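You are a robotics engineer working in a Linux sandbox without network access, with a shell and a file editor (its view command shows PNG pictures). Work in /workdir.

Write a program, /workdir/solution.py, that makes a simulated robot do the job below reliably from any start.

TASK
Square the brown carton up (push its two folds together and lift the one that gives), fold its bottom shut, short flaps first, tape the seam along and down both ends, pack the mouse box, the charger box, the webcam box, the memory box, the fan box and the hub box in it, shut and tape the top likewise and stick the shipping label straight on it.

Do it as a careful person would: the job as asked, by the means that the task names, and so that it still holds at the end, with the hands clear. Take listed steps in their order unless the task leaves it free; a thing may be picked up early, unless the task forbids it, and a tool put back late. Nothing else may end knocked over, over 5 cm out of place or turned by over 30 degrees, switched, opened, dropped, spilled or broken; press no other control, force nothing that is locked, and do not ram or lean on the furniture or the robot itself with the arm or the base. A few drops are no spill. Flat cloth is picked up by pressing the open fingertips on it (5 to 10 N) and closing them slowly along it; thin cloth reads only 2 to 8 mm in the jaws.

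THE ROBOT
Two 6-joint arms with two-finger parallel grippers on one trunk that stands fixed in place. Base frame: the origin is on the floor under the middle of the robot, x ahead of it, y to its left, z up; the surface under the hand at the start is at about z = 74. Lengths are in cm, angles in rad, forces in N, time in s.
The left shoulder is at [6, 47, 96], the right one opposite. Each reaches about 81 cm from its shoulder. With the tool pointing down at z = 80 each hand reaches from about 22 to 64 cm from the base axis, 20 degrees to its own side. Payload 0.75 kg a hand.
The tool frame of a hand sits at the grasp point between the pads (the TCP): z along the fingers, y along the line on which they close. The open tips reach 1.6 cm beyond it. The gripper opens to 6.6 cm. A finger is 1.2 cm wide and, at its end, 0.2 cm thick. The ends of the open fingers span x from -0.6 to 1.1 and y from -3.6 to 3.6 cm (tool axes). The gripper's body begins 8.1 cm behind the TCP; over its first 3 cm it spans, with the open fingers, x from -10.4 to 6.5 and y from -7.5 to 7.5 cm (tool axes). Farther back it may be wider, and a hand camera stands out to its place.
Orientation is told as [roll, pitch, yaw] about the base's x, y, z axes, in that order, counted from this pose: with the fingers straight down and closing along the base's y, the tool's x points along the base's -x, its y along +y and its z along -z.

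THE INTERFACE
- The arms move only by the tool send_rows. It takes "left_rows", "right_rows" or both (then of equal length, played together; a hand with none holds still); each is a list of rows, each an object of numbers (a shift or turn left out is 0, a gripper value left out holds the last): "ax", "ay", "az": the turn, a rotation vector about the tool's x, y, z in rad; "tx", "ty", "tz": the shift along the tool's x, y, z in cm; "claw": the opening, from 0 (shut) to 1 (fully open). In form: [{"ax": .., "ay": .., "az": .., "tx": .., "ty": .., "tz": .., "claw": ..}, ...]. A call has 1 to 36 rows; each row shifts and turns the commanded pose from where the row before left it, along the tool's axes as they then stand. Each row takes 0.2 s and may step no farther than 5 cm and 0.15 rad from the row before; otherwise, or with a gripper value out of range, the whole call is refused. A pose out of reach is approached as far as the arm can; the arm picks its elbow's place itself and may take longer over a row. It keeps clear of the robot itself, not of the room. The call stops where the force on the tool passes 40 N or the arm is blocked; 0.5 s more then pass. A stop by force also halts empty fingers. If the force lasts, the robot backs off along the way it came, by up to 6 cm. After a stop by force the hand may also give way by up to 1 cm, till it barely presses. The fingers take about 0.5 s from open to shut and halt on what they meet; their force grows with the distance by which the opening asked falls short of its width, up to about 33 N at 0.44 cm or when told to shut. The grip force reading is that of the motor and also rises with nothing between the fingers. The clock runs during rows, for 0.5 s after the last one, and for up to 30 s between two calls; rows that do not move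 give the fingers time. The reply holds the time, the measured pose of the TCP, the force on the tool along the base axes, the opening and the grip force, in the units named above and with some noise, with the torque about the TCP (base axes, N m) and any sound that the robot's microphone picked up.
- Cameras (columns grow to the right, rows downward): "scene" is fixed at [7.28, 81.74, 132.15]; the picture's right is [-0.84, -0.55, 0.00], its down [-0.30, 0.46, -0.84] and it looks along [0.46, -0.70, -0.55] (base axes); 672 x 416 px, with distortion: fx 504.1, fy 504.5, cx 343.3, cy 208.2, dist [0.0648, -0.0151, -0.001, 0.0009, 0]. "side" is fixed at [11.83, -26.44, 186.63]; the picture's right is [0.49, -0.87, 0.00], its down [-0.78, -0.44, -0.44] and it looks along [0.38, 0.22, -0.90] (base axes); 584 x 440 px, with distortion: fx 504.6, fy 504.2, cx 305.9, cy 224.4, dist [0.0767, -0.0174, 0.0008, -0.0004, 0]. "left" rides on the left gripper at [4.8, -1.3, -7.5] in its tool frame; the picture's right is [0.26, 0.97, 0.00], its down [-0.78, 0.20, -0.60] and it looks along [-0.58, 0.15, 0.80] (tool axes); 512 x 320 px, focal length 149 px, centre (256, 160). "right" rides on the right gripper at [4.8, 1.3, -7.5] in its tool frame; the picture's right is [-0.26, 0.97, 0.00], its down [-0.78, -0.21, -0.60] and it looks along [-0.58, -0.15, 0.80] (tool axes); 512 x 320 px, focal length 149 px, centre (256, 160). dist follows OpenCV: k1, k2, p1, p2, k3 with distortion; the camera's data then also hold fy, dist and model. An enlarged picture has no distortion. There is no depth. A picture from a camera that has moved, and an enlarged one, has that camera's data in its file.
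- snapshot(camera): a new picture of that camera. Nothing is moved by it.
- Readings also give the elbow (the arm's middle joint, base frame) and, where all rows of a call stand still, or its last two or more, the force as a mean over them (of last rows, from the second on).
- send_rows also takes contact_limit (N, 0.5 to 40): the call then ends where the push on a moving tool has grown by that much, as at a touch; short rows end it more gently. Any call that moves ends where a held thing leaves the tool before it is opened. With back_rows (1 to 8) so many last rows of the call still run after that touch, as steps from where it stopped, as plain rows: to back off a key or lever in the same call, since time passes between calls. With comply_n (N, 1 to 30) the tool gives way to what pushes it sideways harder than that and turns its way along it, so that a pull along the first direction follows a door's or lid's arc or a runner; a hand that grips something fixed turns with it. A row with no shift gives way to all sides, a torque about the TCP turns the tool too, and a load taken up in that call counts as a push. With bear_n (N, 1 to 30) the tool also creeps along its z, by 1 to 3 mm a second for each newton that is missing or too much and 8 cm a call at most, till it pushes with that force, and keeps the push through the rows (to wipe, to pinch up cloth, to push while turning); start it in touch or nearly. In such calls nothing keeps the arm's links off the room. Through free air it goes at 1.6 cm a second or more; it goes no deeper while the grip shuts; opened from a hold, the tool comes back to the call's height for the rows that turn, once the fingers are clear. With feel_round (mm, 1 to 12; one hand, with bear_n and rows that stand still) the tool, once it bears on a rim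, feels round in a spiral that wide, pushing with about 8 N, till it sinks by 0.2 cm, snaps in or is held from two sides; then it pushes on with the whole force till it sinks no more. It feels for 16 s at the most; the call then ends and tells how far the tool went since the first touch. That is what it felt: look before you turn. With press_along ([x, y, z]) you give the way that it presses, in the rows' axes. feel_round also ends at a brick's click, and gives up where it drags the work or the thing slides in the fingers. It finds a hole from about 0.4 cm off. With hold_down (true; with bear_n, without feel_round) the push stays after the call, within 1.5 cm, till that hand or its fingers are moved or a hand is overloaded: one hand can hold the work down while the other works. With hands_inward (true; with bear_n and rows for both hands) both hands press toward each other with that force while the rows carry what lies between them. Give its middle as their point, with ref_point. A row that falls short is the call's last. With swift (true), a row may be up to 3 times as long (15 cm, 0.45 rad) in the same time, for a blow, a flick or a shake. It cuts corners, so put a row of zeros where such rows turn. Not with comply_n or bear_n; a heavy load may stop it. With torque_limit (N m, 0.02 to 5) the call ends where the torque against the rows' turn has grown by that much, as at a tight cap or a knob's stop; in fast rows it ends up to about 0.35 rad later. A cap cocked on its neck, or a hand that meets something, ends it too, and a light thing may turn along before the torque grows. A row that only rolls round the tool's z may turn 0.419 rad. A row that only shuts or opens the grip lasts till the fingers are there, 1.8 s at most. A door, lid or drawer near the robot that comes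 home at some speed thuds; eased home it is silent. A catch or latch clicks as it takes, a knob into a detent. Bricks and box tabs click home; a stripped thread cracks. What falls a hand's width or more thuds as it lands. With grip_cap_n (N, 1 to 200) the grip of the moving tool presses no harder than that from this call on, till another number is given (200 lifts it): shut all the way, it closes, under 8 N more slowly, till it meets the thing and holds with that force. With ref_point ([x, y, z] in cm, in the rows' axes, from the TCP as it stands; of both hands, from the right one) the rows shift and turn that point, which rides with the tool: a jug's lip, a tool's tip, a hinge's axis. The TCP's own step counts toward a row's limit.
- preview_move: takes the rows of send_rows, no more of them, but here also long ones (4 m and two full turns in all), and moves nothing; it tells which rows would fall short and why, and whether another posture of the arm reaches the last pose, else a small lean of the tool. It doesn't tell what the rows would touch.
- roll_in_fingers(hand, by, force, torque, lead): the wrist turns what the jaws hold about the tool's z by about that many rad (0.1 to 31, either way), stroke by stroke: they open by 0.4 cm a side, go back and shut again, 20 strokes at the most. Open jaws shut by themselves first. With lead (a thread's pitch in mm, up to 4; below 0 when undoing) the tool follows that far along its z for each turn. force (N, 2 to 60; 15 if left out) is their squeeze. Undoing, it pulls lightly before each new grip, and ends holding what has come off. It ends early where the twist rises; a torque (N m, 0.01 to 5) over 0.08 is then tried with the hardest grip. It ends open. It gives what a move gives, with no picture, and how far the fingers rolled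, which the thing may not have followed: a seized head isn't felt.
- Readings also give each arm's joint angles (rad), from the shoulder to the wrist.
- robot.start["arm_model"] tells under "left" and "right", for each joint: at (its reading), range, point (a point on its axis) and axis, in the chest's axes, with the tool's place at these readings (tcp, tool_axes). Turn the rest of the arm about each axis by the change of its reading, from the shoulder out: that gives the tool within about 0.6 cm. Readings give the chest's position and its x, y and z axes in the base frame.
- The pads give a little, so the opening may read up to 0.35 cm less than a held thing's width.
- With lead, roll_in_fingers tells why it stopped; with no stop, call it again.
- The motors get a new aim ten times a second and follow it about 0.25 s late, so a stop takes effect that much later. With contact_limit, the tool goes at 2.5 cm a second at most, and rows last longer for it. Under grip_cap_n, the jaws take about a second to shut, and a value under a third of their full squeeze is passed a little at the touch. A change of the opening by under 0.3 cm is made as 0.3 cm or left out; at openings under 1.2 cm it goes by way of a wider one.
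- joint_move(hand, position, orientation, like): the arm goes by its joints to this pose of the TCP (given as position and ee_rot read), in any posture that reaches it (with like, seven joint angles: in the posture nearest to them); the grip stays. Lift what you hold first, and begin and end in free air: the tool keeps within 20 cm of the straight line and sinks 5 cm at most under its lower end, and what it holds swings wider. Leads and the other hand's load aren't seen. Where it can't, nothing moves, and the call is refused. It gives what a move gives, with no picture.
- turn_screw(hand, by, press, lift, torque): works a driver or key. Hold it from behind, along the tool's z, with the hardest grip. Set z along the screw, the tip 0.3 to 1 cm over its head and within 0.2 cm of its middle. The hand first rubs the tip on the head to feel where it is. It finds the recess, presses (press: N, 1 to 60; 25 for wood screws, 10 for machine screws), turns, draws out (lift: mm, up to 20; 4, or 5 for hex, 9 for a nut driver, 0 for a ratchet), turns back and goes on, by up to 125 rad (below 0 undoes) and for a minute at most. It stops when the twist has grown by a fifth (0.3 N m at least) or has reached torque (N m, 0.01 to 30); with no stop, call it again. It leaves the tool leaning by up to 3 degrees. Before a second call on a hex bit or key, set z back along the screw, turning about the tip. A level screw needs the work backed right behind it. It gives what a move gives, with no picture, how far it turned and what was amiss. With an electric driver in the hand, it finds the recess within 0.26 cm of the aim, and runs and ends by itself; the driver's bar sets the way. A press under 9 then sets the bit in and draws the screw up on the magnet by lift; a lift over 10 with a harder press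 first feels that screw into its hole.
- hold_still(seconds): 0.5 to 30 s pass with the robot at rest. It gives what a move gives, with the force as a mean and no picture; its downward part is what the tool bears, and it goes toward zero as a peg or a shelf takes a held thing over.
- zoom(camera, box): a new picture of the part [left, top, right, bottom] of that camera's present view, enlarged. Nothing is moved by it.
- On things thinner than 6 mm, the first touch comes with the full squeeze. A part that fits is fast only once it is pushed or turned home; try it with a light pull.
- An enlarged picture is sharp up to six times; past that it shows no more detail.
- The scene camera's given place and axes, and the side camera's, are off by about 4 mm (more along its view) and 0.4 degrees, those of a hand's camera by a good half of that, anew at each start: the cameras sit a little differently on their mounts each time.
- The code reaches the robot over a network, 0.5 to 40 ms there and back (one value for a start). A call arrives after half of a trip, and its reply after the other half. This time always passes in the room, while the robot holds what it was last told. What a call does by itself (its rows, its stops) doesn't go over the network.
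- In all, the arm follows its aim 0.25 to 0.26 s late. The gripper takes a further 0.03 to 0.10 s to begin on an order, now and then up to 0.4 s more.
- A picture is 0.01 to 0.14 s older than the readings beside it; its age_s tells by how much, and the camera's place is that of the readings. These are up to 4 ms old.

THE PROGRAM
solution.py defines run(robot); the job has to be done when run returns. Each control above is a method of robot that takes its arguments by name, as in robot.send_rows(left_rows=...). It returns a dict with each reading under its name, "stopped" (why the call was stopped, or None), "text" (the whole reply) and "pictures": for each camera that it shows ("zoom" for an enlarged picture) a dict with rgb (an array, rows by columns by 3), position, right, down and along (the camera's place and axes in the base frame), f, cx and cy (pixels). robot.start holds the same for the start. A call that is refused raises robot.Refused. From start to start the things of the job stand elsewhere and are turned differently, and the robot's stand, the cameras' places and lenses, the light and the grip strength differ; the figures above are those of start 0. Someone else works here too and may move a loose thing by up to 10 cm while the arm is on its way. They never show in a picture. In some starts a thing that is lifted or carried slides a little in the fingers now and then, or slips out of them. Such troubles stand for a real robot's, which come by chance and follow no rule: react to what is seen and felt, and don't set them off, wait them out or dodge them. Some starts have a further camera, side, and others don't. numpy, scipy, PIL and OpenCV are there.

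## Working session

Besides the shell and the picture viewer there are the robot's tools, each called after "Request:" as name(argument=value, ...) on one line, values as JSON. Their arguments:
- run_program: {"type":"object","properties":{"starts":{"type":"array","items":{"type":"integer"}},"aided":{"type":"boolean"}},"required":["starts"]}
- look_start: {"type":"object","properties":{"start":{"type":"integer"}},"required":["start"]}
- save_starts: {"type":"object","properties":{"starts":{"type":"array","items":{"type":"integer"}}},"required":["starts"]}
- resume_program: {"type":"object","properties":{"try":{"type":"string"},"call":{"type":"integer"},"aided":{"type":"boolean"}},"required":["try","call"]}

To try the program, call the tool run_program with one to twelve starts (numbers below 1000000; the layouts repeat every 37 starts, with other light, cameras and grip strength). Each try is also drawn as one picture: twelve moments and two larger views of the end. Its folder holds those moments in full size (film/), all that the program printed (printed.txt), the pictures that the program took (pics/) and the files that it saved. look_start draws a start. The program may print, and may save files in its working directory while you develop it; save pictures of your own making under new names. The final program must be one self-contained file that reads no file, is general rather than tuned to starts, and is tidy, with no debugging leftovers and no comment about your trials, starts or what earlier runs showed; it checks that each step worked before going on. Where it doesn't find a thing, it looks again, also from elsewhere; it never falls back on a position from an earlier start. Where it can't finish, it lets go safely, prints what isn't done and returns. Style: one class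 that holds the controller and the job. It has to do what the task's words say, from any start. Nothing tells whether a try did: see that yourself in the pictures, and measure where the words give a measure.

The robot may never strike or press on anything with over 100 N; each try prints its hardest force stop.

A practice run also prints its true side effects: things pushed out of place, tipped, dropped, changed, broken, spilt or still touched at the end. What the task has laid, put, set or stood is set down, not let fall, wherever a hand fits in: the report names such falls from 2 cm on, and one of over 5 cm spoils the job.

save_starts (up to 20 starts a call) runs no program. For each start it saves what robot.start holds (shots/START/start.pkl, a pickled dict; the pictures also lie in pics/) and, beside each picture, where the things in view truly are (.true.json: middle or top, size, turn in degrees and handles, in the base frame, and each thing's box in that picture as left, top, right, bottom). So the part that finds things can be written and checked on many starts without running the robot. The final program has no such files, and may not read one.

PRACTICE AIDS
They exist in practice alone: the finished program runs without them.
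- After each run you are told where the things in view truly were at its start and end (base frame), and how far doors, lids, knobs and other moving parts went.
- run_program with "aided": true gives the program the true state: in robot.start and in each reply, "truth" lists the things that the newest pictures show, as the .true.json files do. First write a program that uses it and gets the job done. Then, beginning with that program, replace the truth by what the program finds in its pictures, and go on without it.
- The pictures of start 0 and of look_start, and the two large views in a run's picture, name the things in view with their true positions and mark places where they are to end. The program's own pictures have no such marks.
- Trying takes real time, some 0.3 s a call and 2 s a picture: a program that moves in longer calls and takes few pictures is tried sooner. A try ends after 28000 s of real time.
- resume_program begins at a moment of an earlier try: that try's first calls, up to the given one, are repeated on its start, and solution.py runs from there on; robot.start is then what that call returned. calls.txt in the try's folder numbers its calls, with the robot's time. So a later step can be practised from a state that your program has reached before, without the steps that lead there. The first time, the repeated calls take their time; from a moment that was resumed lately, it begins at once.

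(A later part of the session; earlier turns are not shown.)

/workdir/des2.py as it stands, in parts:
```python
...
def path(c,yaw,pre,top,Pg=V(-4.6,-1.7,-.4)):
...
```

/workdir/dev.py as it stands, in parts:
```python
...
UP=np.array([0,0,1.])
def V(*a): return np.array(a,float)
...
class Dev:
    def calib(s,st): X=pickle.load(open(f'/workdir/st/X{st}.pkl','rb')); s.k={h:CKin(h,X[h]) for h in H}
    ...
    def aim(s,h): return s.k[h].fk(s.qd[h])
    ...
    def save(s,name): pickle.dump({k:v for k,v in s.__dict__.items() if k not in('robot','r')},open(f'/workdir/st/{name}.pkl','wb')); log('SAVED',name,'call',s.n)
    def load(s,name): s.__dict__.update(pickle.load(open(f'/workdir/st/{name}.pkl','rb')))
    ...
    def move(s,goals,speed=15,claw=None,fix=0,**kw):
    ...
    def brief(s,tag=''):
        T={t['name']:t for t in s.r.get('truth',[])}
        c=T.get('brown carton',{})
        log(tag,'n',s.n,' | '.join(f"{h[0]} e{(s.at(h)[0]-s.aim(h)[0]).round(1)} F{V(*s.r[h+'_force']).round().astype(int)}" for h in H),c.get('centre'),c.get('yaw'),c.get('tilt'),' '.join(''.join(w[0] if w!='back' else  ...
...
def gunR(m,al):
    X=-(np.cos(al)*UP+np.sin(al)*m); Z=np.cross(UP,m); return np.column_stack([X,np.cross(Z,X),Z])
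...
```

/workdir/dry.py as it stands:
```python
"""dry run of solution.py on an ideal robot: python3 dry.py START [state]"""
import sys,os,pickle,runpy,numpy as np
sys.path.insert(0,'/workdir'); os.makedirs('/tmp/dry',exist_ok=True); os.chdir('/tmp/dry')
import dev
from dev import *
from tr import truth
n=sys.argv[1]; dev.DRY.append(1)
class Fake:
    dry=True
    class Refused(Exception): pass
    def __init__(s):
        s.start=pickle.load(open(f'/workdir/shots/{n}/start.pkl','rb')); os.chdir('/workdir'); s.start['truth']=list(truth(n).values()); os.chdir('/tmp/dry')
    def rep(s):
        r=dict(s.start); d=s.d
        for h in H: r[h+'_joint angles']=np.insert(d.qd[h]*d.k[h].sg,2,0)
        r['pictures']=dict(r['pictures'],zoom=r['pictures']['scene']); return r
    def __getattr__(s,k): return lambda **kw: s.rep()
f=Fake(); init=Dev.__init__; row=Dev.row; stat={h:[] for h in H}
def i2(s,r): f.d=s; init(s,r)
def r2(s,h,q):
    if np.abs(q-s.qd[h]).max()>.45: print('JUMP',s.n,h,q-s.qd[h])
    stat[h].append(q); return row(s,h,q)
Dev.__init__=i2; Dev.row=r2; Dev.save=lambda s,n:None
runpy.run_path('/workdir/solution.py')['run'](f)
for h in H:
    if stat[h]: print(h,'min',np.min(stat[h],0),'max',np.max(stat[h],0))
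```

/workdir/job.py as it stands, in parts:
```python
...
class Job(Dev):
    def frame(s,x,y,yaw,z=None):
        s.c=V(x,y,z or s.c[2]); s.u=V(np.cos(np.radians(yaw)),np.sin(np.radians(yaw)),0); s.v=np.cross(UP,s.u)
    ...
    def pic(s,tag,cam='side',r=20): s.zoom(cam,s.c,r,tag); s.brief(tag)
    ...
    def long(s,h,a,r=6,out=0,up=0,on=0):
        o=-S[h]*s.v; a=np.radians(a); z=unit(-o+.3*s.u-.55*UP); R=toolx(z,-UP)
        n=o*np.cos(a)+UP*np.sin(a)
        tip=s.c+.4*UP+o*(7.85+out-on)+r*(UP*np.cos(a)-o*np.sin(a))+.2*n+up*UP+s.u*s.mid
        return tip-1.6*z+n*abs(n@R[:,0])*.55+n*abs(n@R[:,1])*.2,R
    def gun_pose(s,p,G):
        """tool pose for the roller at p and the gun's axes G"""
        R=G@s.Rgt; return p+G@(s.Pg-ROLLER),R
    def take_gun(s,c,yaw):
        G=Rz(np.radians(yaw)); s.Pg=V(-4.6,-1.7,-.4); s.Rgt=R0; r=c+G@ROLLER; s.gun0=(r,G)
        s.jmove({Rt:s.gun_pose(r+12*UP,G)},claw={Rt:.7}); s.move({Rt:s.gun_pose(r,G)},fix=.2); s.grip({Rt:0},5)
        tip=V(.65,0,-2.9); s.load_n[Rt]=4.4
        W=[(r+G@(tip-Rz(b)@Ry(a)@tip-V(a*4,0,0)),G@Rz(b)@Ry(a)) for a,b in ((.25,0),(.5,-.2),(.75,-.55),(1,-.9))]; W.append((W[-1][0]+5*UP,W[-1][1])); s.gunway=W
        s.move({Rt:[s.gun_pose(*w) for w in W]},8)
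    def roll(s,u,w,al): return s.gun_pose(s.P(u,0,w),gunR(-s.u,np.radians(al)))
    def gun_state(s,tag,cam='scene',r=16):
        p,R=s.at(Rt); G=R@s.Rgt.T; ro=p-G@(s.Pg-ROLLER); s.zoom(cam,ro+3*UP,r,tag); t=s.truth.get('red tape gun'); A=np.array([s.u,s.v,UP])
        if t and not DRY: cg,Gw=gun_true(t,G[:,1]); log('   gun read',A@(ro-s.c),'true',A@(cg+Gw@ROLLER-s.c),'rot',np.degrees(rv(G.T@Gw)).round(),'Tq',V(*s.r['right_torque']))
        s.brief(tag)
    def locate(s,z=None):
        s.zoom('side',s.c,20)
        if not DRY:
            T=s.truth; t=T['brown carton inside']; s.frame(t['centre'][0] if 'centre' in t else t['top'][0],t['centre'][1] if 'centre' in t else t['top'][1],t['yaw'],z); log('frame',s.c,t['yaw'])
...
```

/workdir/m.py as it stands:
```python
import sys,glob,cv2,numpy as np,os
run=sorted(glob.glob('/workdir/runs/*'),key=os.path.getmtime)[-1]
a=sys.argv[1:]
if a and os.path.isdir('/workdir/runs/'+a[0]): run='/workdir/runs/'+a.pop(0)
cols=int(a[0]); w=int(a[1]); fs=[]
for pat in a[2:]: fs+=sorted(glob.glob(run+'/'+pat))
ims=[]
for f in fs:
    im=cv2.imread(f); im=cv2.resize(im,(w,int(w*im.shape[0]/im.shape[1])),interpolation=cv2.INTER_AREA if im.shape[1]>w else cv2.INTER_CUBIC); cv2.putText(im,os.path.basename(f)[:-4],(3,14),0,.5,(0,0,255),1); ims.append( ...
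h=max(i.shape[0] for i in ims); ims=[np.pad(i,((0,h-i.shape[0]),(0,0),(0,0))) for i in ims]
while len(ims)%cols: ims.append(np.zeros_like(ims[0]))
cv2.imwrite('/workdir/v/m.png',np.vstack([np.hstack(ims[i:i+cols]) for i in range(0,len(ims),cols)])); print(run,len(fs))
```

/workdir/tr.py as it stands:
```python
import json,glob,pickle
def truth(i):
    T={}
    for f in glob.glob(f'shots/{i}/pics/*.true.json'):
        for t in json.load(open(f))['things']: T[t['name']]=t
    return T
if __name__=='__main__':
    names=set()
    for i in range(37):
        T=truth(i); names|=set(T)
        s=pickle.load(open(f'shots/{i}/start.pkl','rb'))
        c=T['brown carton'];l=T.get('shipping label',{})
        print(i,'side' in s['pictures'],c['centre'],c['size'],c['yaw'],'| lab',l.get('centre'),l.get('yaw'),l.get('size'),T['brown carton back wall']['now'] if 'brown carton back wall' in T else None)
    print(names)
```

Request:
resume_program(try="048_start4", call=184, aided=true)

```text
start 4: the program ran to its end; ended at 436 s after 18 calls; force stops 0; side effects: parcel back bottom is still touched; parcel front bottom is still touched; parcel gun is still touched; picture: runs/049_start4/film.png
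truly, at the start (base frame, cm): brown carton middle [44.5, 1.3, 74.2], turned -91.0 degrees; mouse box middle [33.2, 18.3, 75.9], turned -71.0 degrees; brown carton inside top [40.0, 1.3, 82.3], turned -91.0 degrees; charger box middle [42.4, 34.0, 75.7], turned -69.0 degrees; webcam box middle [63.4, 16.1, 76.3], turned -46.0 degrees; memory box middle [45.3, 21.3, 75.0], turned 156.0 degrees; fan box middle [65.4, -11.1, 75.2], turned 79.0 degrees; hub box middle [55.2, 27.7, 75.2], turned -3.0 degrees; shipping label middle [64.2, -56.7, 81.5], turned -97.0 degrees; brown carton back bottom flap middle [35.2, -14.6, 75.1], turned to 0.0 degrees (shut 90.0, open 0.0); brown carton back wall middle [44.3, -14.7, 75.1], turned to 178.0 degrees (shut 90.0, open 0.0); brown carton front bottom flap middle [35.3, 1.4, 74.2], turned to 0.0 degrees (shut 90.0, open 0.0); brown carton left bottom flap middle [35.8, 4.4, 74.8], turned to 0.0 degrees (shut 90.0, open 0.0); brown carton left wall middle [44.5, 4.3, 74.8], turned to 2.0 degrees (shut 90.0, open 0.0); brown carton back top flap middle [53.4, -14.8, 75.1], turned to 0.0 degrees (shut 90.0, open 0.0); brown carton left top flap middle [53.3, 4.2, 74.8], turned to 0.0 degrees (shut 90.0, open 0.0)
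truly, at the end (base frame, cm): brown carton middle [37.1, -20.3, 87.1], turned -9.0 degrees; mouse box middle [32.8, 18.7, 75.9], turned -70.0 degrees; brown carton inside top [38.4, -12.3, 91.6], turned -9.0 degrees; charger box middle [42.4, 34.0, 75.7], turned -69.0 degrees; webcam box middle [63.4, 16.2, 76.3], turned -47.0 degrees; memory box middle [45.3, 21.3, 75.0], turned 156.0 degrees; fan box middle [65.4, -11.1, 75.2], turned 79.0 degrees; hub box middle [55.2, 27.7, 75.2], turned -3.0 degrees; shipping label middle [64.2, -56.7, 81.5], turned -97.0 degrees; brown carton front bottom flap middle [37.8, -16.3, 92.4], turned to 86.5 degrees (shut 90.0, open 0.0); brown carton back bottom flap middle [39.1, -8.2, 92.6], turned to 83.6 degrees (shut 90.0, open 0.0); brown carton left bottom flap middle [31.4, -11.1, 91.8], turned to 89.5 degrees (shut 90.0, open 0.0); red tape gun middle [57.0, -15.3, 109.9], turned 86.0 degrees; brown carton right bottom flap middle [45.5, -13.4, 91.8], turned to 89.5 degrees (shut 90.0, open 0.0); brown carton back wall middle [39.8, -4.2, 87.1], turned to 90.1 degrees (shut 90.0, open 0.0); brown carton left wall middle [27.4, -10.4, 87.1], turned to 89.9 degrees (shut 90.0, open 0.0)
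truly, parts that move: brown carton back bottom flap turns from 90 (shut) to 0 (open) degrees: 0 at the start, -0.6 to 84.1 on the way, 83.6 at the end; brown carton back wall turns from 90 (shut) to 0 (open) degrees: 178 at the start, 89.9 to 178 on the way, 90.1 at the end; brown carton front bottom flap turns from 90 (shut) to 0 (open) degrees: 0 at the start, 0 to 90.3 on the way, 86.5 at the end; brown carton left bottom flap turns from 90 (shut) to 0 (open) degrees: 0 at the start, 0 to 90 on the way, 89.5 at the end; brown carton left wall turns from 90 (shut) to 0 (open) degrees: 2 at the start, 2 to 90.1 on the way, 89.9 at the end; brown carton back top flap turns from 90 (shut) to 0 (open) degrees: 0 at the start, 0 to 0 on the way, 0 at the end; brown carton left top flap turns from 90 (shut) to 0 (open) degrees: 0 at the start, 0 to 0.6 on the way, 0.6 at the end; brown carton right bottom flap turns from 90 (shut) to 0 (open) degrees: 82.8 at the start, 82.6 to 90 on the way, 89.5 at the end
```

```bash
cd /workdir && ./lg | cut -c1-220; python3 m.py 3 400 'a?.png' 'b?.png'
```

```text
   gun read [12.68 -0.2  -3.33] true [12.49  0.14 -3.73] rot [-0.  2. -1.] Tq [ 0.09 -0.27  0.06]
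a0 n 188 l e[ 0.  -0.2  1.7] F[-1  2 12] | r e[ 0.4 -0.3 -0.3] F[ 4 -1 -8] [37.1, -20.3, 87.1] -9.0 90 kbf=84 kw=90 fbf=87 lbf=90 lw=90 rbf=90
2.18
   gun read [13.52  0.02  3.7 ] true [13.5   0.42  3.33] rot [0. 2. 0.] Tq [0.11 0.13 0.07]
b0 n 190 l e[ 0.  -0.2  1.7] F[-2  2 13] | r e[ 0.3 -0.1 -0.3] F[ 0  0 -8] [37.1, -20.3, 87.1] -9.0 90 kbf=84 kw=90 fbf=87 lbf=90 lw=90 rbf=90
   gun read [12.4  -0.35 -3.25] true [12.48  0.26 -3.57] rot [0. 2. 0.] Tq [ 0.1  -0.58  0.06]
a1 n 194 l e[ 0.  -0.2  1.7] F[ 0  2 13] | r e[ 0.5 -0.4 -0.2] F[ 4 -2 -8] [37.1, -20.3, 87.1] -9.0 90 kbf=84 kw=90 fbf=87 lbf=90 lw=90 rbf=90
2.18
   gun read [13.59 -0.03  3.82] true [13.61  0.55  3.48] rot [0. 2. 0.] Tq [0.09 0.12 0.1 ]
b1 n 196 l e[ 0.  -0.2  1.7] F[-1  1 13] | r e[ 0.3 -0.1 -0.2] F[ 0 -1 -7] [37.1, -20.3, 87.1] -9.0 90 kbf=84 kw=90 fbf=87 lbf=90 lw=90 rbf=90
   gun read [11.89 -0.3  -3.39] true [12.47  0.26 -3.86] rot [0. 2. 2.] Tq [ 0.06 -0.71  0.11]
a2 n 200 l e[ 0.  -0.2  1.7] F[-1  2 14] | r e[ 0.6 -0.5 -0.3] F[ 5 -1 -9] [37.1, -20.3, 87.1] -9.0 90 kbf=84 kw=90 fbf=87 lbf=90 lw=90 rbf=90
2.18
   gun read [13.71 -0.03  3.79] true [13.85  0.67  3.25] rot [0. 3. 1.] Tq [0.09 0.1  0.12]
b2 n 202 l e[ 0.  -0.2  1.7] F[-1  2 13] | r e[ 0.3 -0.1 -0.2] F[ 0  0 -8] [37.1, -20.3, 87.1] -9.0 90 kbf=84 kw=90 fbf=86 lbf=90 lw=90 rbf=90
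/workdir/runs/049_start4 6
```

View /workdir/v/m.png

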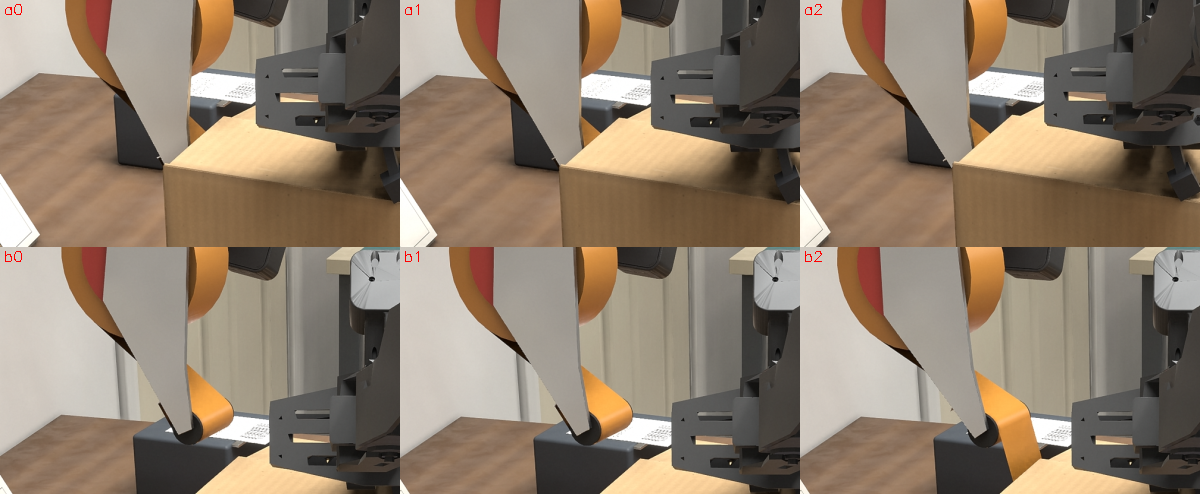

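```bash
cd /workdir
cat > solution.py <<'E'
import sys; sys.path.insert(0,'/workdir')
from job import *
def run(robot):
    d=Job(robot); d.load('t4'); d.calib(4); d.frame(38.4-.07,-12.3-.4,-9,92.6)
    al=6
    d.move({Rt:[d.roll(13.8,0,al),d.roll(13.3,-6,al)]},6)
    d.move({Rt:d.roll(9.8,-6,al)},2); d.move({Rt:d.roll(9.8,-3,al)},2); d.gun_state('a',r=9)
    d.move({Rt:[d.roll(9.8,0,al),d.roll(9,.4,10),d.roll(7,.2,20),d.roll(4.5,.2,25)]},2.5); d.gun_state('b',r=9)
    d.frame(38.4,-12.3,-9,91.8); d.mid=0
    d.move({L:[d.long(L,90,6.3,on=3.7,up=1),d.long(L,90,2.5,up=1)]},5); d.brief('lift'); d.move({L:d.long(L,90,2.5,up=-1.3)},3); d.brief('held')
    d.frame(38.4-.07,-12.3-.4,-9,92.6)
    d.move({Rt:[d.roll(-4,.1,45),d.roll(-10.5,0,55)]},4); d.gun_state('c',r=12)
    d.move({Rt:[d.roll(-11.8,.1,55),d.roll(-11.7,-.5,55),d.roll(-10.3,-1,55),d.roll(-10.3,-6,55)]},2.5); d.gun_state('d',r=9); d.save('t5')
    for n,al in (('e',42),('f',30)):
        d.move({Rt:d.roll(-11,-6,al)},3); d.gun_state(n,r=9)
    d.move({Rt:d.roll(-16,-6,30)},3); d.gun_state('g',r=9)
    d.move({Rt:d.roll(-16,4,30)},6); d.gun_state('h',r=12)
E
python3 dry.py 4 2>&1 | tail -3
```

```text
left min [-0.96  0.52  1.29 -1.68  0.33  1.46] max [-0.83  0.67  1.59 -1.35  0.49  1.9 ]
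right min [ 0.31 -0.45  1.48  1.62  0.43 -0.87] max [1.38 0.48 2.66 2.97 1.19 1.13]
```

Request:
resume_program(try="048_start4", call=184, aided=true)

```text
start 4: the program ran to its end; ended at 449 s after 20 calls; force stops 0; side effects: parcel back bottom is still touched; parcel gun is still touched; picture: runs/050_start4/film.png
truly, at the start (base frame, cm): brown carton middle [44.5, 1.3, 74.2], turned -91.0 degrees; mouse box middle [33.2, 18.3, 75.9], turned -71.0 degrees; brown carton inside top [40.0, 1.3, 82.3], turned -91.0 degrees; charger box middle [42.4, 34.0, 75.7], turned -69.0 degrees; webcam box middle [63.4, 16.1, 76.3], turned -46.0 degrees; memory box middle [45.3, 21.3, 75.0], turned 156.0 degrees; fan box middle [65.4, -11.1, 75.2], turned 79.0 degrees; hub box middle [55.2, 27.7, 75.2], turned -3.0 degrees; shipping label middle [64.2, -56.7, 81.5], turned -97.0 degrees; brown carton back bottom flap middle [35.2, -14.6, 75.1], turned to 0.0 degrees (shut 90.0, open 0.0); brown carton back wall middle [44.3, -14.7, 75.1], turned to 178.0 degrees (shut 90.0, open 0.0); brown carton front bottom flap middle [35.3, 1.4, 74.2], turned to 0.0 degrees (shut 90.0, open 0.0); brown carton left bottom flap middle [35.8, 4.4, 74.8], turned to 0.0 degrees (shut 90.0, open 0.0); brown carton left wall middle [44.5, 4.3, 74.8], turned to 2.0 degrees (shut 90.0, open 0.0); brown carton back top flap middle [53.4, -14.8, 75.1], turned to 0.0 degrees (shut 90.0, open 0.0); brown carton left top flap middle [53.3, 4.2, 74.8], turned to 0.0 degrees (shut 90.0, open 0.0)
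truly, at the end (base frame, cm): brown carton middle [36.7, -20.1, 87.1], turned -12.0 degrees; mouse box middle [32.8, 18.7, 75.9], turned -70.0 degrees; brown carton inside top [38.4, -12.1, 91.6], turned -12.0 degrees; charger box middle [42.4, 34.0, 75.7], turned -69.0 degrees; webcam box middle [63.4, 16.2, 76.3], turned -47.0 degrees; memory box middle [45.3, 21.3, 75.0], turned 156.0 degrees; fan box middle [65.4, -11.1, 75.2], turned 79.0 degrees; hub box middle [55.2, 27.7, 75.2], turned -3.0 degrees; shipping label middle [64.2, -56.7, 81.5], turned -97.0 degrees; brown carton back bottom flap middle [38.9, -8.0, 92.4], turned to 86.8 degrees (shut 90.0, open 0.0); brown carton back wall middle [39.7, -4.0, 87.1], turned to 89.0 degrees (shut 90.0, open 0.0); red tape gun middle [19.8, -9.4, 110.5], turned 3.0 degrees; brown carton left bottom flap middle [31.3, -10.5, 91.8], turned to 89.6 degrees (shut 90.0, open 0.0); brown carton right bottom flap middle [45.2, -13.6, 91.8], turned to 89.6 degrees (shut 90.0, open 0.0); brown carton front bottom flap middle [37.5, -16.1, 92.4], turned to 87.6 degrees (shut 90.0, open 0.0); brown carton left wall middle [27.3, -9.8, 87.1], turned to 91.0 degrees (shut 90.0, open 0.0)
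truly, parts that move: brown carton back bottom flap turns from 90 (shut) to 0 (open) degrees: 0 at the start, 0 to 86.8 on the way, 86.8 at the end; brown carton back wall turns from 90 (shut) to 0 (open) degrees: 178 at the start, 89 to 178 on the way, 89 at the end; brown carton front bottom flap turns from 90 (shut) to 0 (open) degrees: 0 at the start, 0 to 87.6 on the way, 87.6 at the end; brown carton left bottom flap turns from 90 (shut) to 0 (open) degrees: 0 at the start, 0 to 89.6 on the way, 89.6 at the end; brown carton left wall turns from 90 (shut) to 0 (open) degrees: 2 at the start, 2 to 91 on the way, 91 at the end; brown carton back top flap turns from 90 (shut) to 0 (open) degrees: 0 at the start, 0 to 0 on the way, 0 at the end; brown carton left top flap turns from 90 (shut) to 0 (open) degrees: 0 at the start, 0 to 0 on the way, 0 at the end; brown carton right bottom flap turns from 90 (shut) to 0 (open) degrees: 89.5 at the start, 89.5 to 89.6 on the way, 89.6 at the end
```

```bash
cd /workdir && ./lg | cut -c1-220; python3 m.py 4 400 '?.png'
```

```text
   gun read [11.56 -0.33 -3.23] true [12.45  0.22 -3.65] rot [0. 2. 3.] Tq [ 0.01 -0.68  0.03]
a n 188 l e[ 0.  -0.2  1.7] F[-1  2 12] | r e[ 0.8 -0.5 -0.2] F[ 6 -1 -8] [36.8, -20.3, 87.1] -9.0 90 kbf=84 kw=91 fbf=87 lbf=90 lw=89 rbf=90
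   gun read [4.91 0.3  1.09] true [7.4  0.81 1.41] rot [0. 2. 7.] Tq [ 0.02 -0.14  0.11]
b n 190 l e[-0.  -0.2  1.6] F[-2  4 11] | r e[ 0.2 -0.   0.8] F[ 6  2 -1] [36.6, -20.4, 87.1] -12.0 90 kbf=86 kw=89 fbf=88 lbf=90 lw=91 rbf=90
lift n 191 l e[-0.  -0.1 -0.2] F[ 5 -6 -2] | r e[ 0.1 -0.1  1. ] F[6 2 0] [36.7, -20.1, 87.1] -12.0 90 kbf=86 kw=89 fbf=88 lbf=90 lw=91 rbf=90
held n 192 l e[ 0.2 -0.2  1.7] F[ 1 -1 10] | r e[ 0.1 -0.1  1. ] F[ 5  1 -2] [36.7, -20.1, 87.1] -12.0 90 kbf=86 kw=89 fbf=88 lbf=90 lw=91 rbf=90
   gun read [-10.24   0.53   1.11] true [-9.01  1.99  1.48] rot [0. 5. 4.] Tq [-0.11 -0.15 -0.01]
c n 194 l e[ 0.1 -0.1  1.7] F[ 1  0 12] | r e[0.2 0.1 1. ] F[2 2 0] [36.7, -20.1, 87.1] -12.0 90 kbf=87 kw=89 fbf=88 lbf=90 lw=91 rbf=90
   gun read [-9.11  0.97 -3.14] true [-5.91  2.16  1.37] rot [ 1.  5. 17.] Tq [-0.34 -1.26 -0.28]
d n 196 l e[ 0.1 -0.1  1.7] F[ 1  0 12] | r e[0.2 0.2 1.7] F[-2  1  8] [36.7, -20.1, 87.1] -12.0 90 kbf=87 kw=89 fbf=88 lbf=90 lw=91 rbf=90
SAVED t5 call 196
   gun read [-9.27  1.3  -2.55] true [-5.07  2.28  1.54] rot [ 1.  4. 18.] Tq [-0.2  -1.41 -0.13]
e n 198 l e[ 0.2 -0.1  1.7] F[ 0  0 12] | r e[0.  0.2 2.2] F[-2 -1  3] [36.8, -19.8, 87.1] -12.0 90 kbf=87 kw=89 fbf=88 lbf=90 lw=91 rbf=90
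   gun read [-8.91  1.34 -2.25] true [-3.56  2.43  1.51] rot [ 1.  4. 20.] Tq [-0.3  -1.45 -0.2 ]
f n 200 l e[ 0.3 -0.1  1.7] F[ 0  1 12] | r e[-0.1  0.   2.8] F[-3 -2  7] [36.8, -19.6, 87.1] -12.0 90 kbf=87 kw=89 fbf=88 lbf=90 lw=91 rbf=90
   gun read [-13.89   1.28  -2.63] true [-7.92  2.33  1.53] rot [ 1.  4. 22.] Tq [-0.14 -1.78 -0.01]
g n 202 l e[ 0.3 -0.1  1.7] F[ 1  0 13] | r e[0.1 0.  2.5] F[4 2 8] [36.7, -19.8, 87.1] -12.0 90 kbf=87 kw=89 fbf=88 lbf=90 lw=91 rbf=90
   gun read [-16.1    0.27   4.16] true [-17.55   1.61   2.98] rot [-0.  5. -5.] Tq [0.12 0.19 0.09]
h n 204 l e[ 0.3 -0.1  1.7] F[ 0  0 13] | r e[0.1 0.1 0.2] F[ 1  1 -8] [36.7, -20.1, 87.1] -12.0 90 kbf=87 kw=89 fbf=88 lbf=90 lw=91 rbf=90
/workdir/runs/050_start4 8
```

View /workdir/v/m.png

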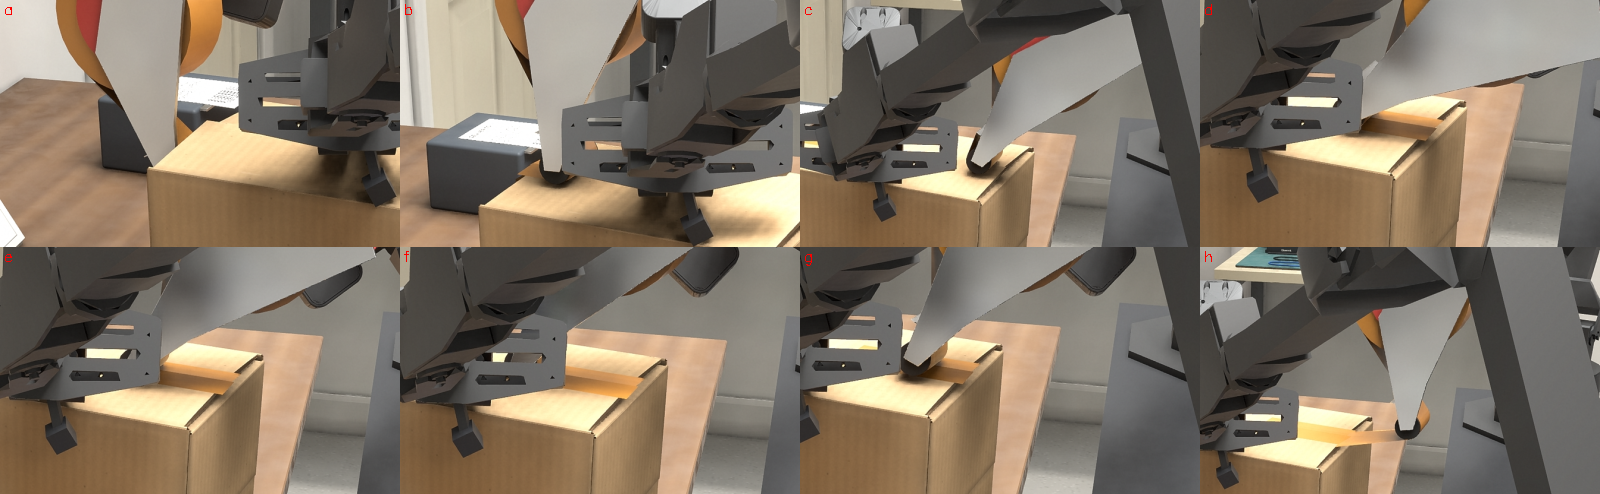

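```bash
cd /workdir
sed -i 's/s.Pg=V(-4.6,-1.7,-.4)/s.Pg=V(-4.8,-1.7,-.9)/; s/"Tq".*//' job.py
sed -i "s/'Tq',V(\*s.r\['right_torque'\]))/'Tq',V(*s.r['right_torque']),'w',s.r['right_width'])/" job.py
cat > solution.py <<'E'
import sys; sys.path.insert(0,'/workdir')
from job import *
def run(robot):
    d=Job(robot); d.load('t3'); d.calib(4); d.frame(38.4,-12.3,-9,92.05); d.mid=0
    p,R=d.aim(L); d.move({L:(p-1.2*UP,R)},3)
    d.take_gun(V(42.6,-42.5,76.9),-3); d.locate(92.45)
    d.move({Rt:[d.gun_pose(V(52,-26,92),gunR(-d.u,.17)),d.roll(13.8,3,10)]},10,fix=.2); d.gun_state('0',r=9); d.save('t4')
    d.c=d.c-.4*d.v; al=3
    d.move({Rt:[d.roll(13.8,0,al),d.roll(13.3,-6,al)]},6)
    d.move({Rt:d.roll(10,-6,al)},2); d.move({Rt:d.roll(10,-3,al)},2); d.gun_state('a',r=9)
    d.move({Rt:[d.roll(10,.3,al),d.roll(10.5,1.8,al),d.roll(9.5,1.6,10)]},2.5); d.gun_state('b',r=9)
    d.move({Rt:[d.roll(9.5,-1,10),d.roll(5,-1,10)]},2.5); d.gun_state('c',r=9)
    p,R=d.aim(L); d.move({L:[(p+3*UP,R),(p+3*UP+7.5*d.v,R),(p+7.5*d.v,R)]},5); d.brief('held')
    d.move({Rt:d.roll(-10,-1,10)},4); d.gun_state('d',r=12); d.save('t5')
    d.move({Rt:[d.roll(-11,0,10),d.roll(-12.5,.8,10),d.roll(-13.5,.5,15)]},2.5); d.move({Rt:[d.roll(-13.5,0,35),d.roll(-13.5,-.7,62)]},8); d.gun_state('e',r=9)
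    d.move({Rt:[d.roll(-10.3,-.7,62),d.roll(-10.3,-6,62)]},2.5); d.gun_state('f',r=9); d.save('t6')
    for n,al in (('g',42),('h',25)):
        d.move({Rt:d.roll(-11.5,-6,al)},5); d.gun_state(n,r=9)
    d.move({Rt:d.roll(-16,-6,25)},3); d.gun_state('i',r=9)
    d.move({Rt:d.roll(-16,4,25)},6); d.gun_state('j',r=12); d.pic('k',r=16)
E
python3 dry.py 4 2>&1 | tail -3
```

```text
    if not s.k[h].ok(q): raise RuntimeError(f'unreachable {h} {p} {R[:,2]} {q}')
                         ^^^^^^^^^^^^^^^^^^^^^^^^^^^^^^^^^^^^^^^^^^^^^^^^^^^^^^^
RuntimeError: unreachable right [ 12.49  -7.69 105.3 ] [ 0.16  0.99 -0.  ] [ 1.43 -0.22  2.59  3.05  0.8  -0.9 ]
```

```bash
cd /workdir && sed -i 's/,62)/,57)/g' solution.py && python3 dry.py 4 2>&1 | tail -3
```

```text
    if not s.k[h].ok(q): raise RuntimeError(f'unreachable {h} {p} {R[:,2]} {q}')
                         ^^^^^^^^^^^^^^^^^^^^^^^^^^^^^^^^^^^^^^^^^^^^^^^^^^^^^^^
RuntimeError: unreachable right [ 12.42  -7.68 105.48] [0.16 0.99 0.  ] [ 1.44 -0.22  2.59  3.06  0.79 -0.89]
```

```bash
cd /workdir && sed -i 's/d.roll(-13.5,-.7,57)/d.roll(-13,-.7,52)/; s/,57)/,60)/g' solution.py && python3 dry.py 4 2>&1 | tail -3
```

```text
left min [-0.97  0.49  1.35 -1.89  0.28  1.47] max [-0.86  0.69  1.66 -1.41  0.39  2.04]
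right min [-0.07 -0.42  1.   -0.09  0.47 -1.78] max [1.41 0.83 2.65 3.02 2.02 1.2 ]
```

Request:
resume_program(try="048_start4", call=176, aided=true)

```text
start 4: the program ran to its end; ended at 453 s after 34 calls; force stops 0; side effects: parcel back bottom is still touched; parcel gun is still touched; picture: runs/051_start4/film.png
truly, at the start (base frame, cm): brown carton middle [44.5, 1.3, 74.2], turned -91.0 degrees; mouse box middle [33.2, 18.3, 75.9], turned -71.0 degrees; brown carton inside top [40.0, 1.3, 82.3], turned -91.0 degrees; charger box middle [42.4, 34.0, 75.7], turned -69.0 degrees; webcam box middle [63.4, 16.1, 76.3], turned -46.0 degrees; memory box middle [45.3, 21.3, 75.0], turned 156.0 degrees; fan box middle [65.4, -11.1, 75.2], turned 79.0 degrees; hub box middle [55.2, 27.7, 75.2], turned -3.0 degrees; shipping label middle [64.2, -56.7, 81.5], turned -97.0 degrees; brown carton back bottom flap middle [35.2, -14.6, 75.1], turned to 0.0 degrees (shut 90.0, open 0.0); brown carton back wall middle [44.3, -14.7, 75.1], turned to 178.0 degrees (shut 90.0, open 0.0); brown carton front bottom flap middle [35.3, 1.4, 74.2], turned to 0.0 degrees (shut 90.0, open 0.0); brown carton left bottom flap middle [35.8, 4.4, 74.8], turned to 0.0 degrees (shut 90.0, open 0.0); brown carton left wall middle [44.5, 4.3, 74.8], turned to 2.0 degrees (shut 90.0, open 0.0); brown carton back top flap middle [53.4, -14.8, 75.1], turned to 0.0 degrees (shut 90.0, open 0.0); brown carton left top flap middle [53.3, 4.2, 74.8], turned to 0.0 degrees (shut 90.0, open 0.0)
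truly, at the end (base frame, cm): brown carton middle [36.9, -14.4, 87.1], turned -8.0 degrees; mouse box middle [32.8, 18.7, 75.9], turned -70.0 degrees; brown carton inside top [38.0, -6.2, 91.4], turned -8.0 degrees; charger box middle [42.4, 34.0, 75.7], turned -69.0 degrees; webcam box middle [63.4, 16.2, 76.3], turned -47.0 degrees; memory box middle [45.3, 21.3, 75.0], turned 156.0 degrees; fan box middle [65.4, -11.1, 75.2], turned 79.0 degrees; hub box middle [55.2, 27.7, 75.2], turned -3.0 degrees; shipping label middle [64.2, -56.7, 81.5], turned -97.0 degrees; brown carton back bottom flap middle [39.2, -2.2, 91.9], turned to 90.3 degrees (shut 90.0, open 0.0); brown carton front bottom flap middle [37.3, -11.2, 94.8], turned to 49.9 degrees (shut 90.0, open 0.0); brown carton right bottom flap middle [45.4, -7.1, 91.6], turned to 90.1 degrees (shut 90.0, open 0.0); brown carton left bottom flap middle [31.2, -5.4, 91.6], turned to 90.4 degrees (shut 90.0, open 0.0); red tape gun middle [22.0, -7.6, 109.0], turned 45.0 degrees; brown carton back wall middle [39.7, 1.7, 86.7], turned to 92.1 degrees (shut 90.0, open 0.0); brown carton right wall middle [49.4, -7.9, 86.9], turned to 87.9 degrees (shut 90.0, open 0.0)
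truly, parts that move: brown carton back bottom flap turns from 90 (shut) to 0 (open) degrees: 0 at the start, -0.6 to 90.4 on the way, 90.3 at the end; brown carton back wall turns from 90 (shut) to 0 (open) degrees: 178 at the start, 89.9 to 178 on the way, 92.1 at the end; brown carton front bottom flap turns from 90 (shut) to 0 (open) degrees: 0 at the start, 0 to 90.3 on the way, 49.9 at the end; brown carton left bottom flap turns from 90 (shut) to 0 (open) degrees: 0 at the start, 0 to 90.7 on the way, 90.4 at the end; brown carton left wall turns from 90 (shut) to 0 (open) degrees: 2 at the start, 2 to 90.1 on the way, 89.8 at the end; brown carton back top flap turns from 90 (shut) to 0 (open) degrees: 0 at the start, 0 to 0 on the way, 0 at the end; brown carton left top flap turns from 90 (shut) to 0 (open) degrees: 0 at the start, 0 to 0.6 on the way, 0.6 at the end; brown carton right bottom flap turns from 90 (shut) to 0 (open) degrees: 82.8 at the start, 82.6 to 90.1 on the way, 90.1 at the end
```

```bash
cd /workdir && ./lg | cut -c1-220; python3 m.py 4 400 '?.png'
```

```text
frame [ 38.4  -12.5   92.45] -9.0
   gun read [13.98  0.04  2.89] true [13.73  4.57  2.86] rot [-0. 14. -1.] Tq [0.05 0.21 0.12] w 2.15
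0 n 185 l e[ 0.1 -0.4  3.1] F[-1  3 17] | r e[ 0.1  0.  -0.1] F[ 1  0 -2] [37.1, -20.6, 87.1] -9.0 90 kbf=82 kw=90 fbf=85 lbf=89 lw=90 rbf=89
SAVED t4 call 185
   gun read [11.32 -0.33 -3.4 ] true [12.88  4.21 -3.52] rot [ 1. 14.  4.] Tq [ 0.03 -0.5  -0.04] w 2.18
a n 189 l e[ 0.1 -0.4  3.1] F[-2  3 19] | r e[ 0.6 -0.4 -0.3] F[ 4 -1 -9] [37.1, -20.6, 87.1] -9.0 90 kbf=82 kw=90 fbf=85 lbf=89 lw=90 rbf=89
   gun read [10.42  0.05  2.01] true [11.33  4.72  1.97] rot [ 0. 14.  3.] Tq [-0.05 -0.31  0.09] w 2.18
b n 191 l e[ 0.1 -0.4  3.1] F[-1  3 18] | r e[ 0.5 -0.3  0.4] F[10  2 -2] [37.1, -20.6, 87.1] -9.0 90 kbf=82 kw=90 fbf=85 lbf=89 lw=90 rbf=89
   gun read [ 7.33 -0.12 -0.06] true [11.91  5.15  0.81] rot [ 2. 16. 13.] Tq [-0.18 -1.13 -0.15] w 2.44
c n 193 l e[ 0.1 -0.4  3.1] F[-1  2 20] | r e[ 0.8 -0.6  0.9] F[12  1 -1] [37.1, -20.6, 87.1] -9.0 90 kbf=83 kw=90 fbf=85 lbf=89 lw=90 rbf=89
held n 194 l e[-0.7 -1.   2.8] F[-3 -5 14] | r e[ 0.4 -0.4  0.8] F[ 7  1 -3] [35.3, -14.4, 88.1] -12.0 95 kbf=88 kw=92 fbf=90 lbf=90 rbf=90 rw=88
   gun read [-5.77 -0.21  0.09] true [1.3  8.01 2.65] rot [ 4. 26. 19.] Tq [ 0.61 -2.08 -0.79] w 2.87
d n 196 l e[-1.5 -1.3  2.2] F[-8 -3 16] | r e[ 2.1 -0.9  1. ] F[20  5 -2] [34.9, -15.1, 87.1] -13.0 91 kbf=90 kw=92 fbf=53 lbf=90 rbf=90 rw=88
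SAVED t5 call 196
   gun read [-12.56   0.67   0.91] true [-11.05   7.32   0.93] rot [ 0. 19.  3.] Tq [-0.05 -0.37 -0.05] w 2.08
e n 199 l e[-1.2 -1.   2.1] F[-5 -2 14] | r e[0.2 0.1 1.4] F[0 0 4] [35.1, -15.0, 87.1] -12.0 91 kbf=90 kw=92 fbf=40 lbf=90 rbf=90 rw=88
   gun read [-9.45  1.   -3.23] true [-6.71  9.52  1.25] rot [ 3. 25. 13.] Tq [ 0.11 -1.24  0.01] w 2.41
f n 201 l e[-1.1 -1.   2. ] F[-5 -3 14] | r e[0.  0.2 1.7] F[-1  2  8] [35.2, -15.0, 87.1] -12.0 91 kbf=90 kw=92 fbf=61 lbf=90 rbf=90 rw=88
SAVED t6 call 201
   gun read [-10.35   1.38  -2.37] true [-6.47  9.92  1.47] rot [ 3. 25. 14.] Tq [ 0.38 -1.27 -0.06] w 2.44
g n 203 l e[-1.  -0.9  2. ] F[-1 -4 14] | r e[-0.5  0.1  2.5] F[-5 -3  4] [35.5, -14.9, 87.2] -12.0 92 kbf=90 kw=92 fbf=51 lbf=90 rbf=90 rw=88
   gun read [-10.49   2.01  -1.46] true [-5.71 10.64  1.6 ] rot [ 3. 25. 15.] Tq [ 0.34 -1.12  0.06] w 2.51
h n 205 l e[ 0.2 -0.3  2.1] F[ 4 -2 13] | r e[-1.   0.1  3.9] F[-10  -6  13] [36.9, -14.4, 87.1] -8.0 91 kbf=90 kw=92 fbf=51 lbf=91 rbf=90 rw=88
   gun read [-12.68   1.41  -1.83] true [-7.4  10.39  1.81] rot [ 4. 27. 16.] Tq [ 0.74 -2.22 -0.38] w 2.61
i n 207 l e[ 0.1 -0.3  2.1] F[-1  1 13] | r e[ 0.8 -0.3  3.3] F[8 1 9] [36.9, -14.4, 87.1] -8.0 91 kbf=90 kw=92 fbf=51 lbf=91 rbf=90 rw=88
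   gun read [-16.19   0.2    4.13] true [-17.09   8.67   2.78] rot [-1. 25. -3.] Tq [0.03 0.22 0.07] w 2.01
j n 209 l e[ 0.  -0.4  2.1] F[ 0 -1 13] | r e[ 0.1 -0.   0.2] F[ 2  1 -8] [36.9, -14.4, 87.1] -8.0 91 kbf=90 kw=92 fbf=50 lbf=90 rbf=90 rw=88
k n 210 l e[ 0.  -0.4  2.1] F[ 0 -1 13] | r e[ 0.1 -0.   0.2] F[ 2  1 -8] [36.9, -14.4, 87.1] -8.0 91 kbf=90 kw=92 fbf=50 lbf=90 rbf=90 rw=88
/workdir/runs/051_start4 12
```

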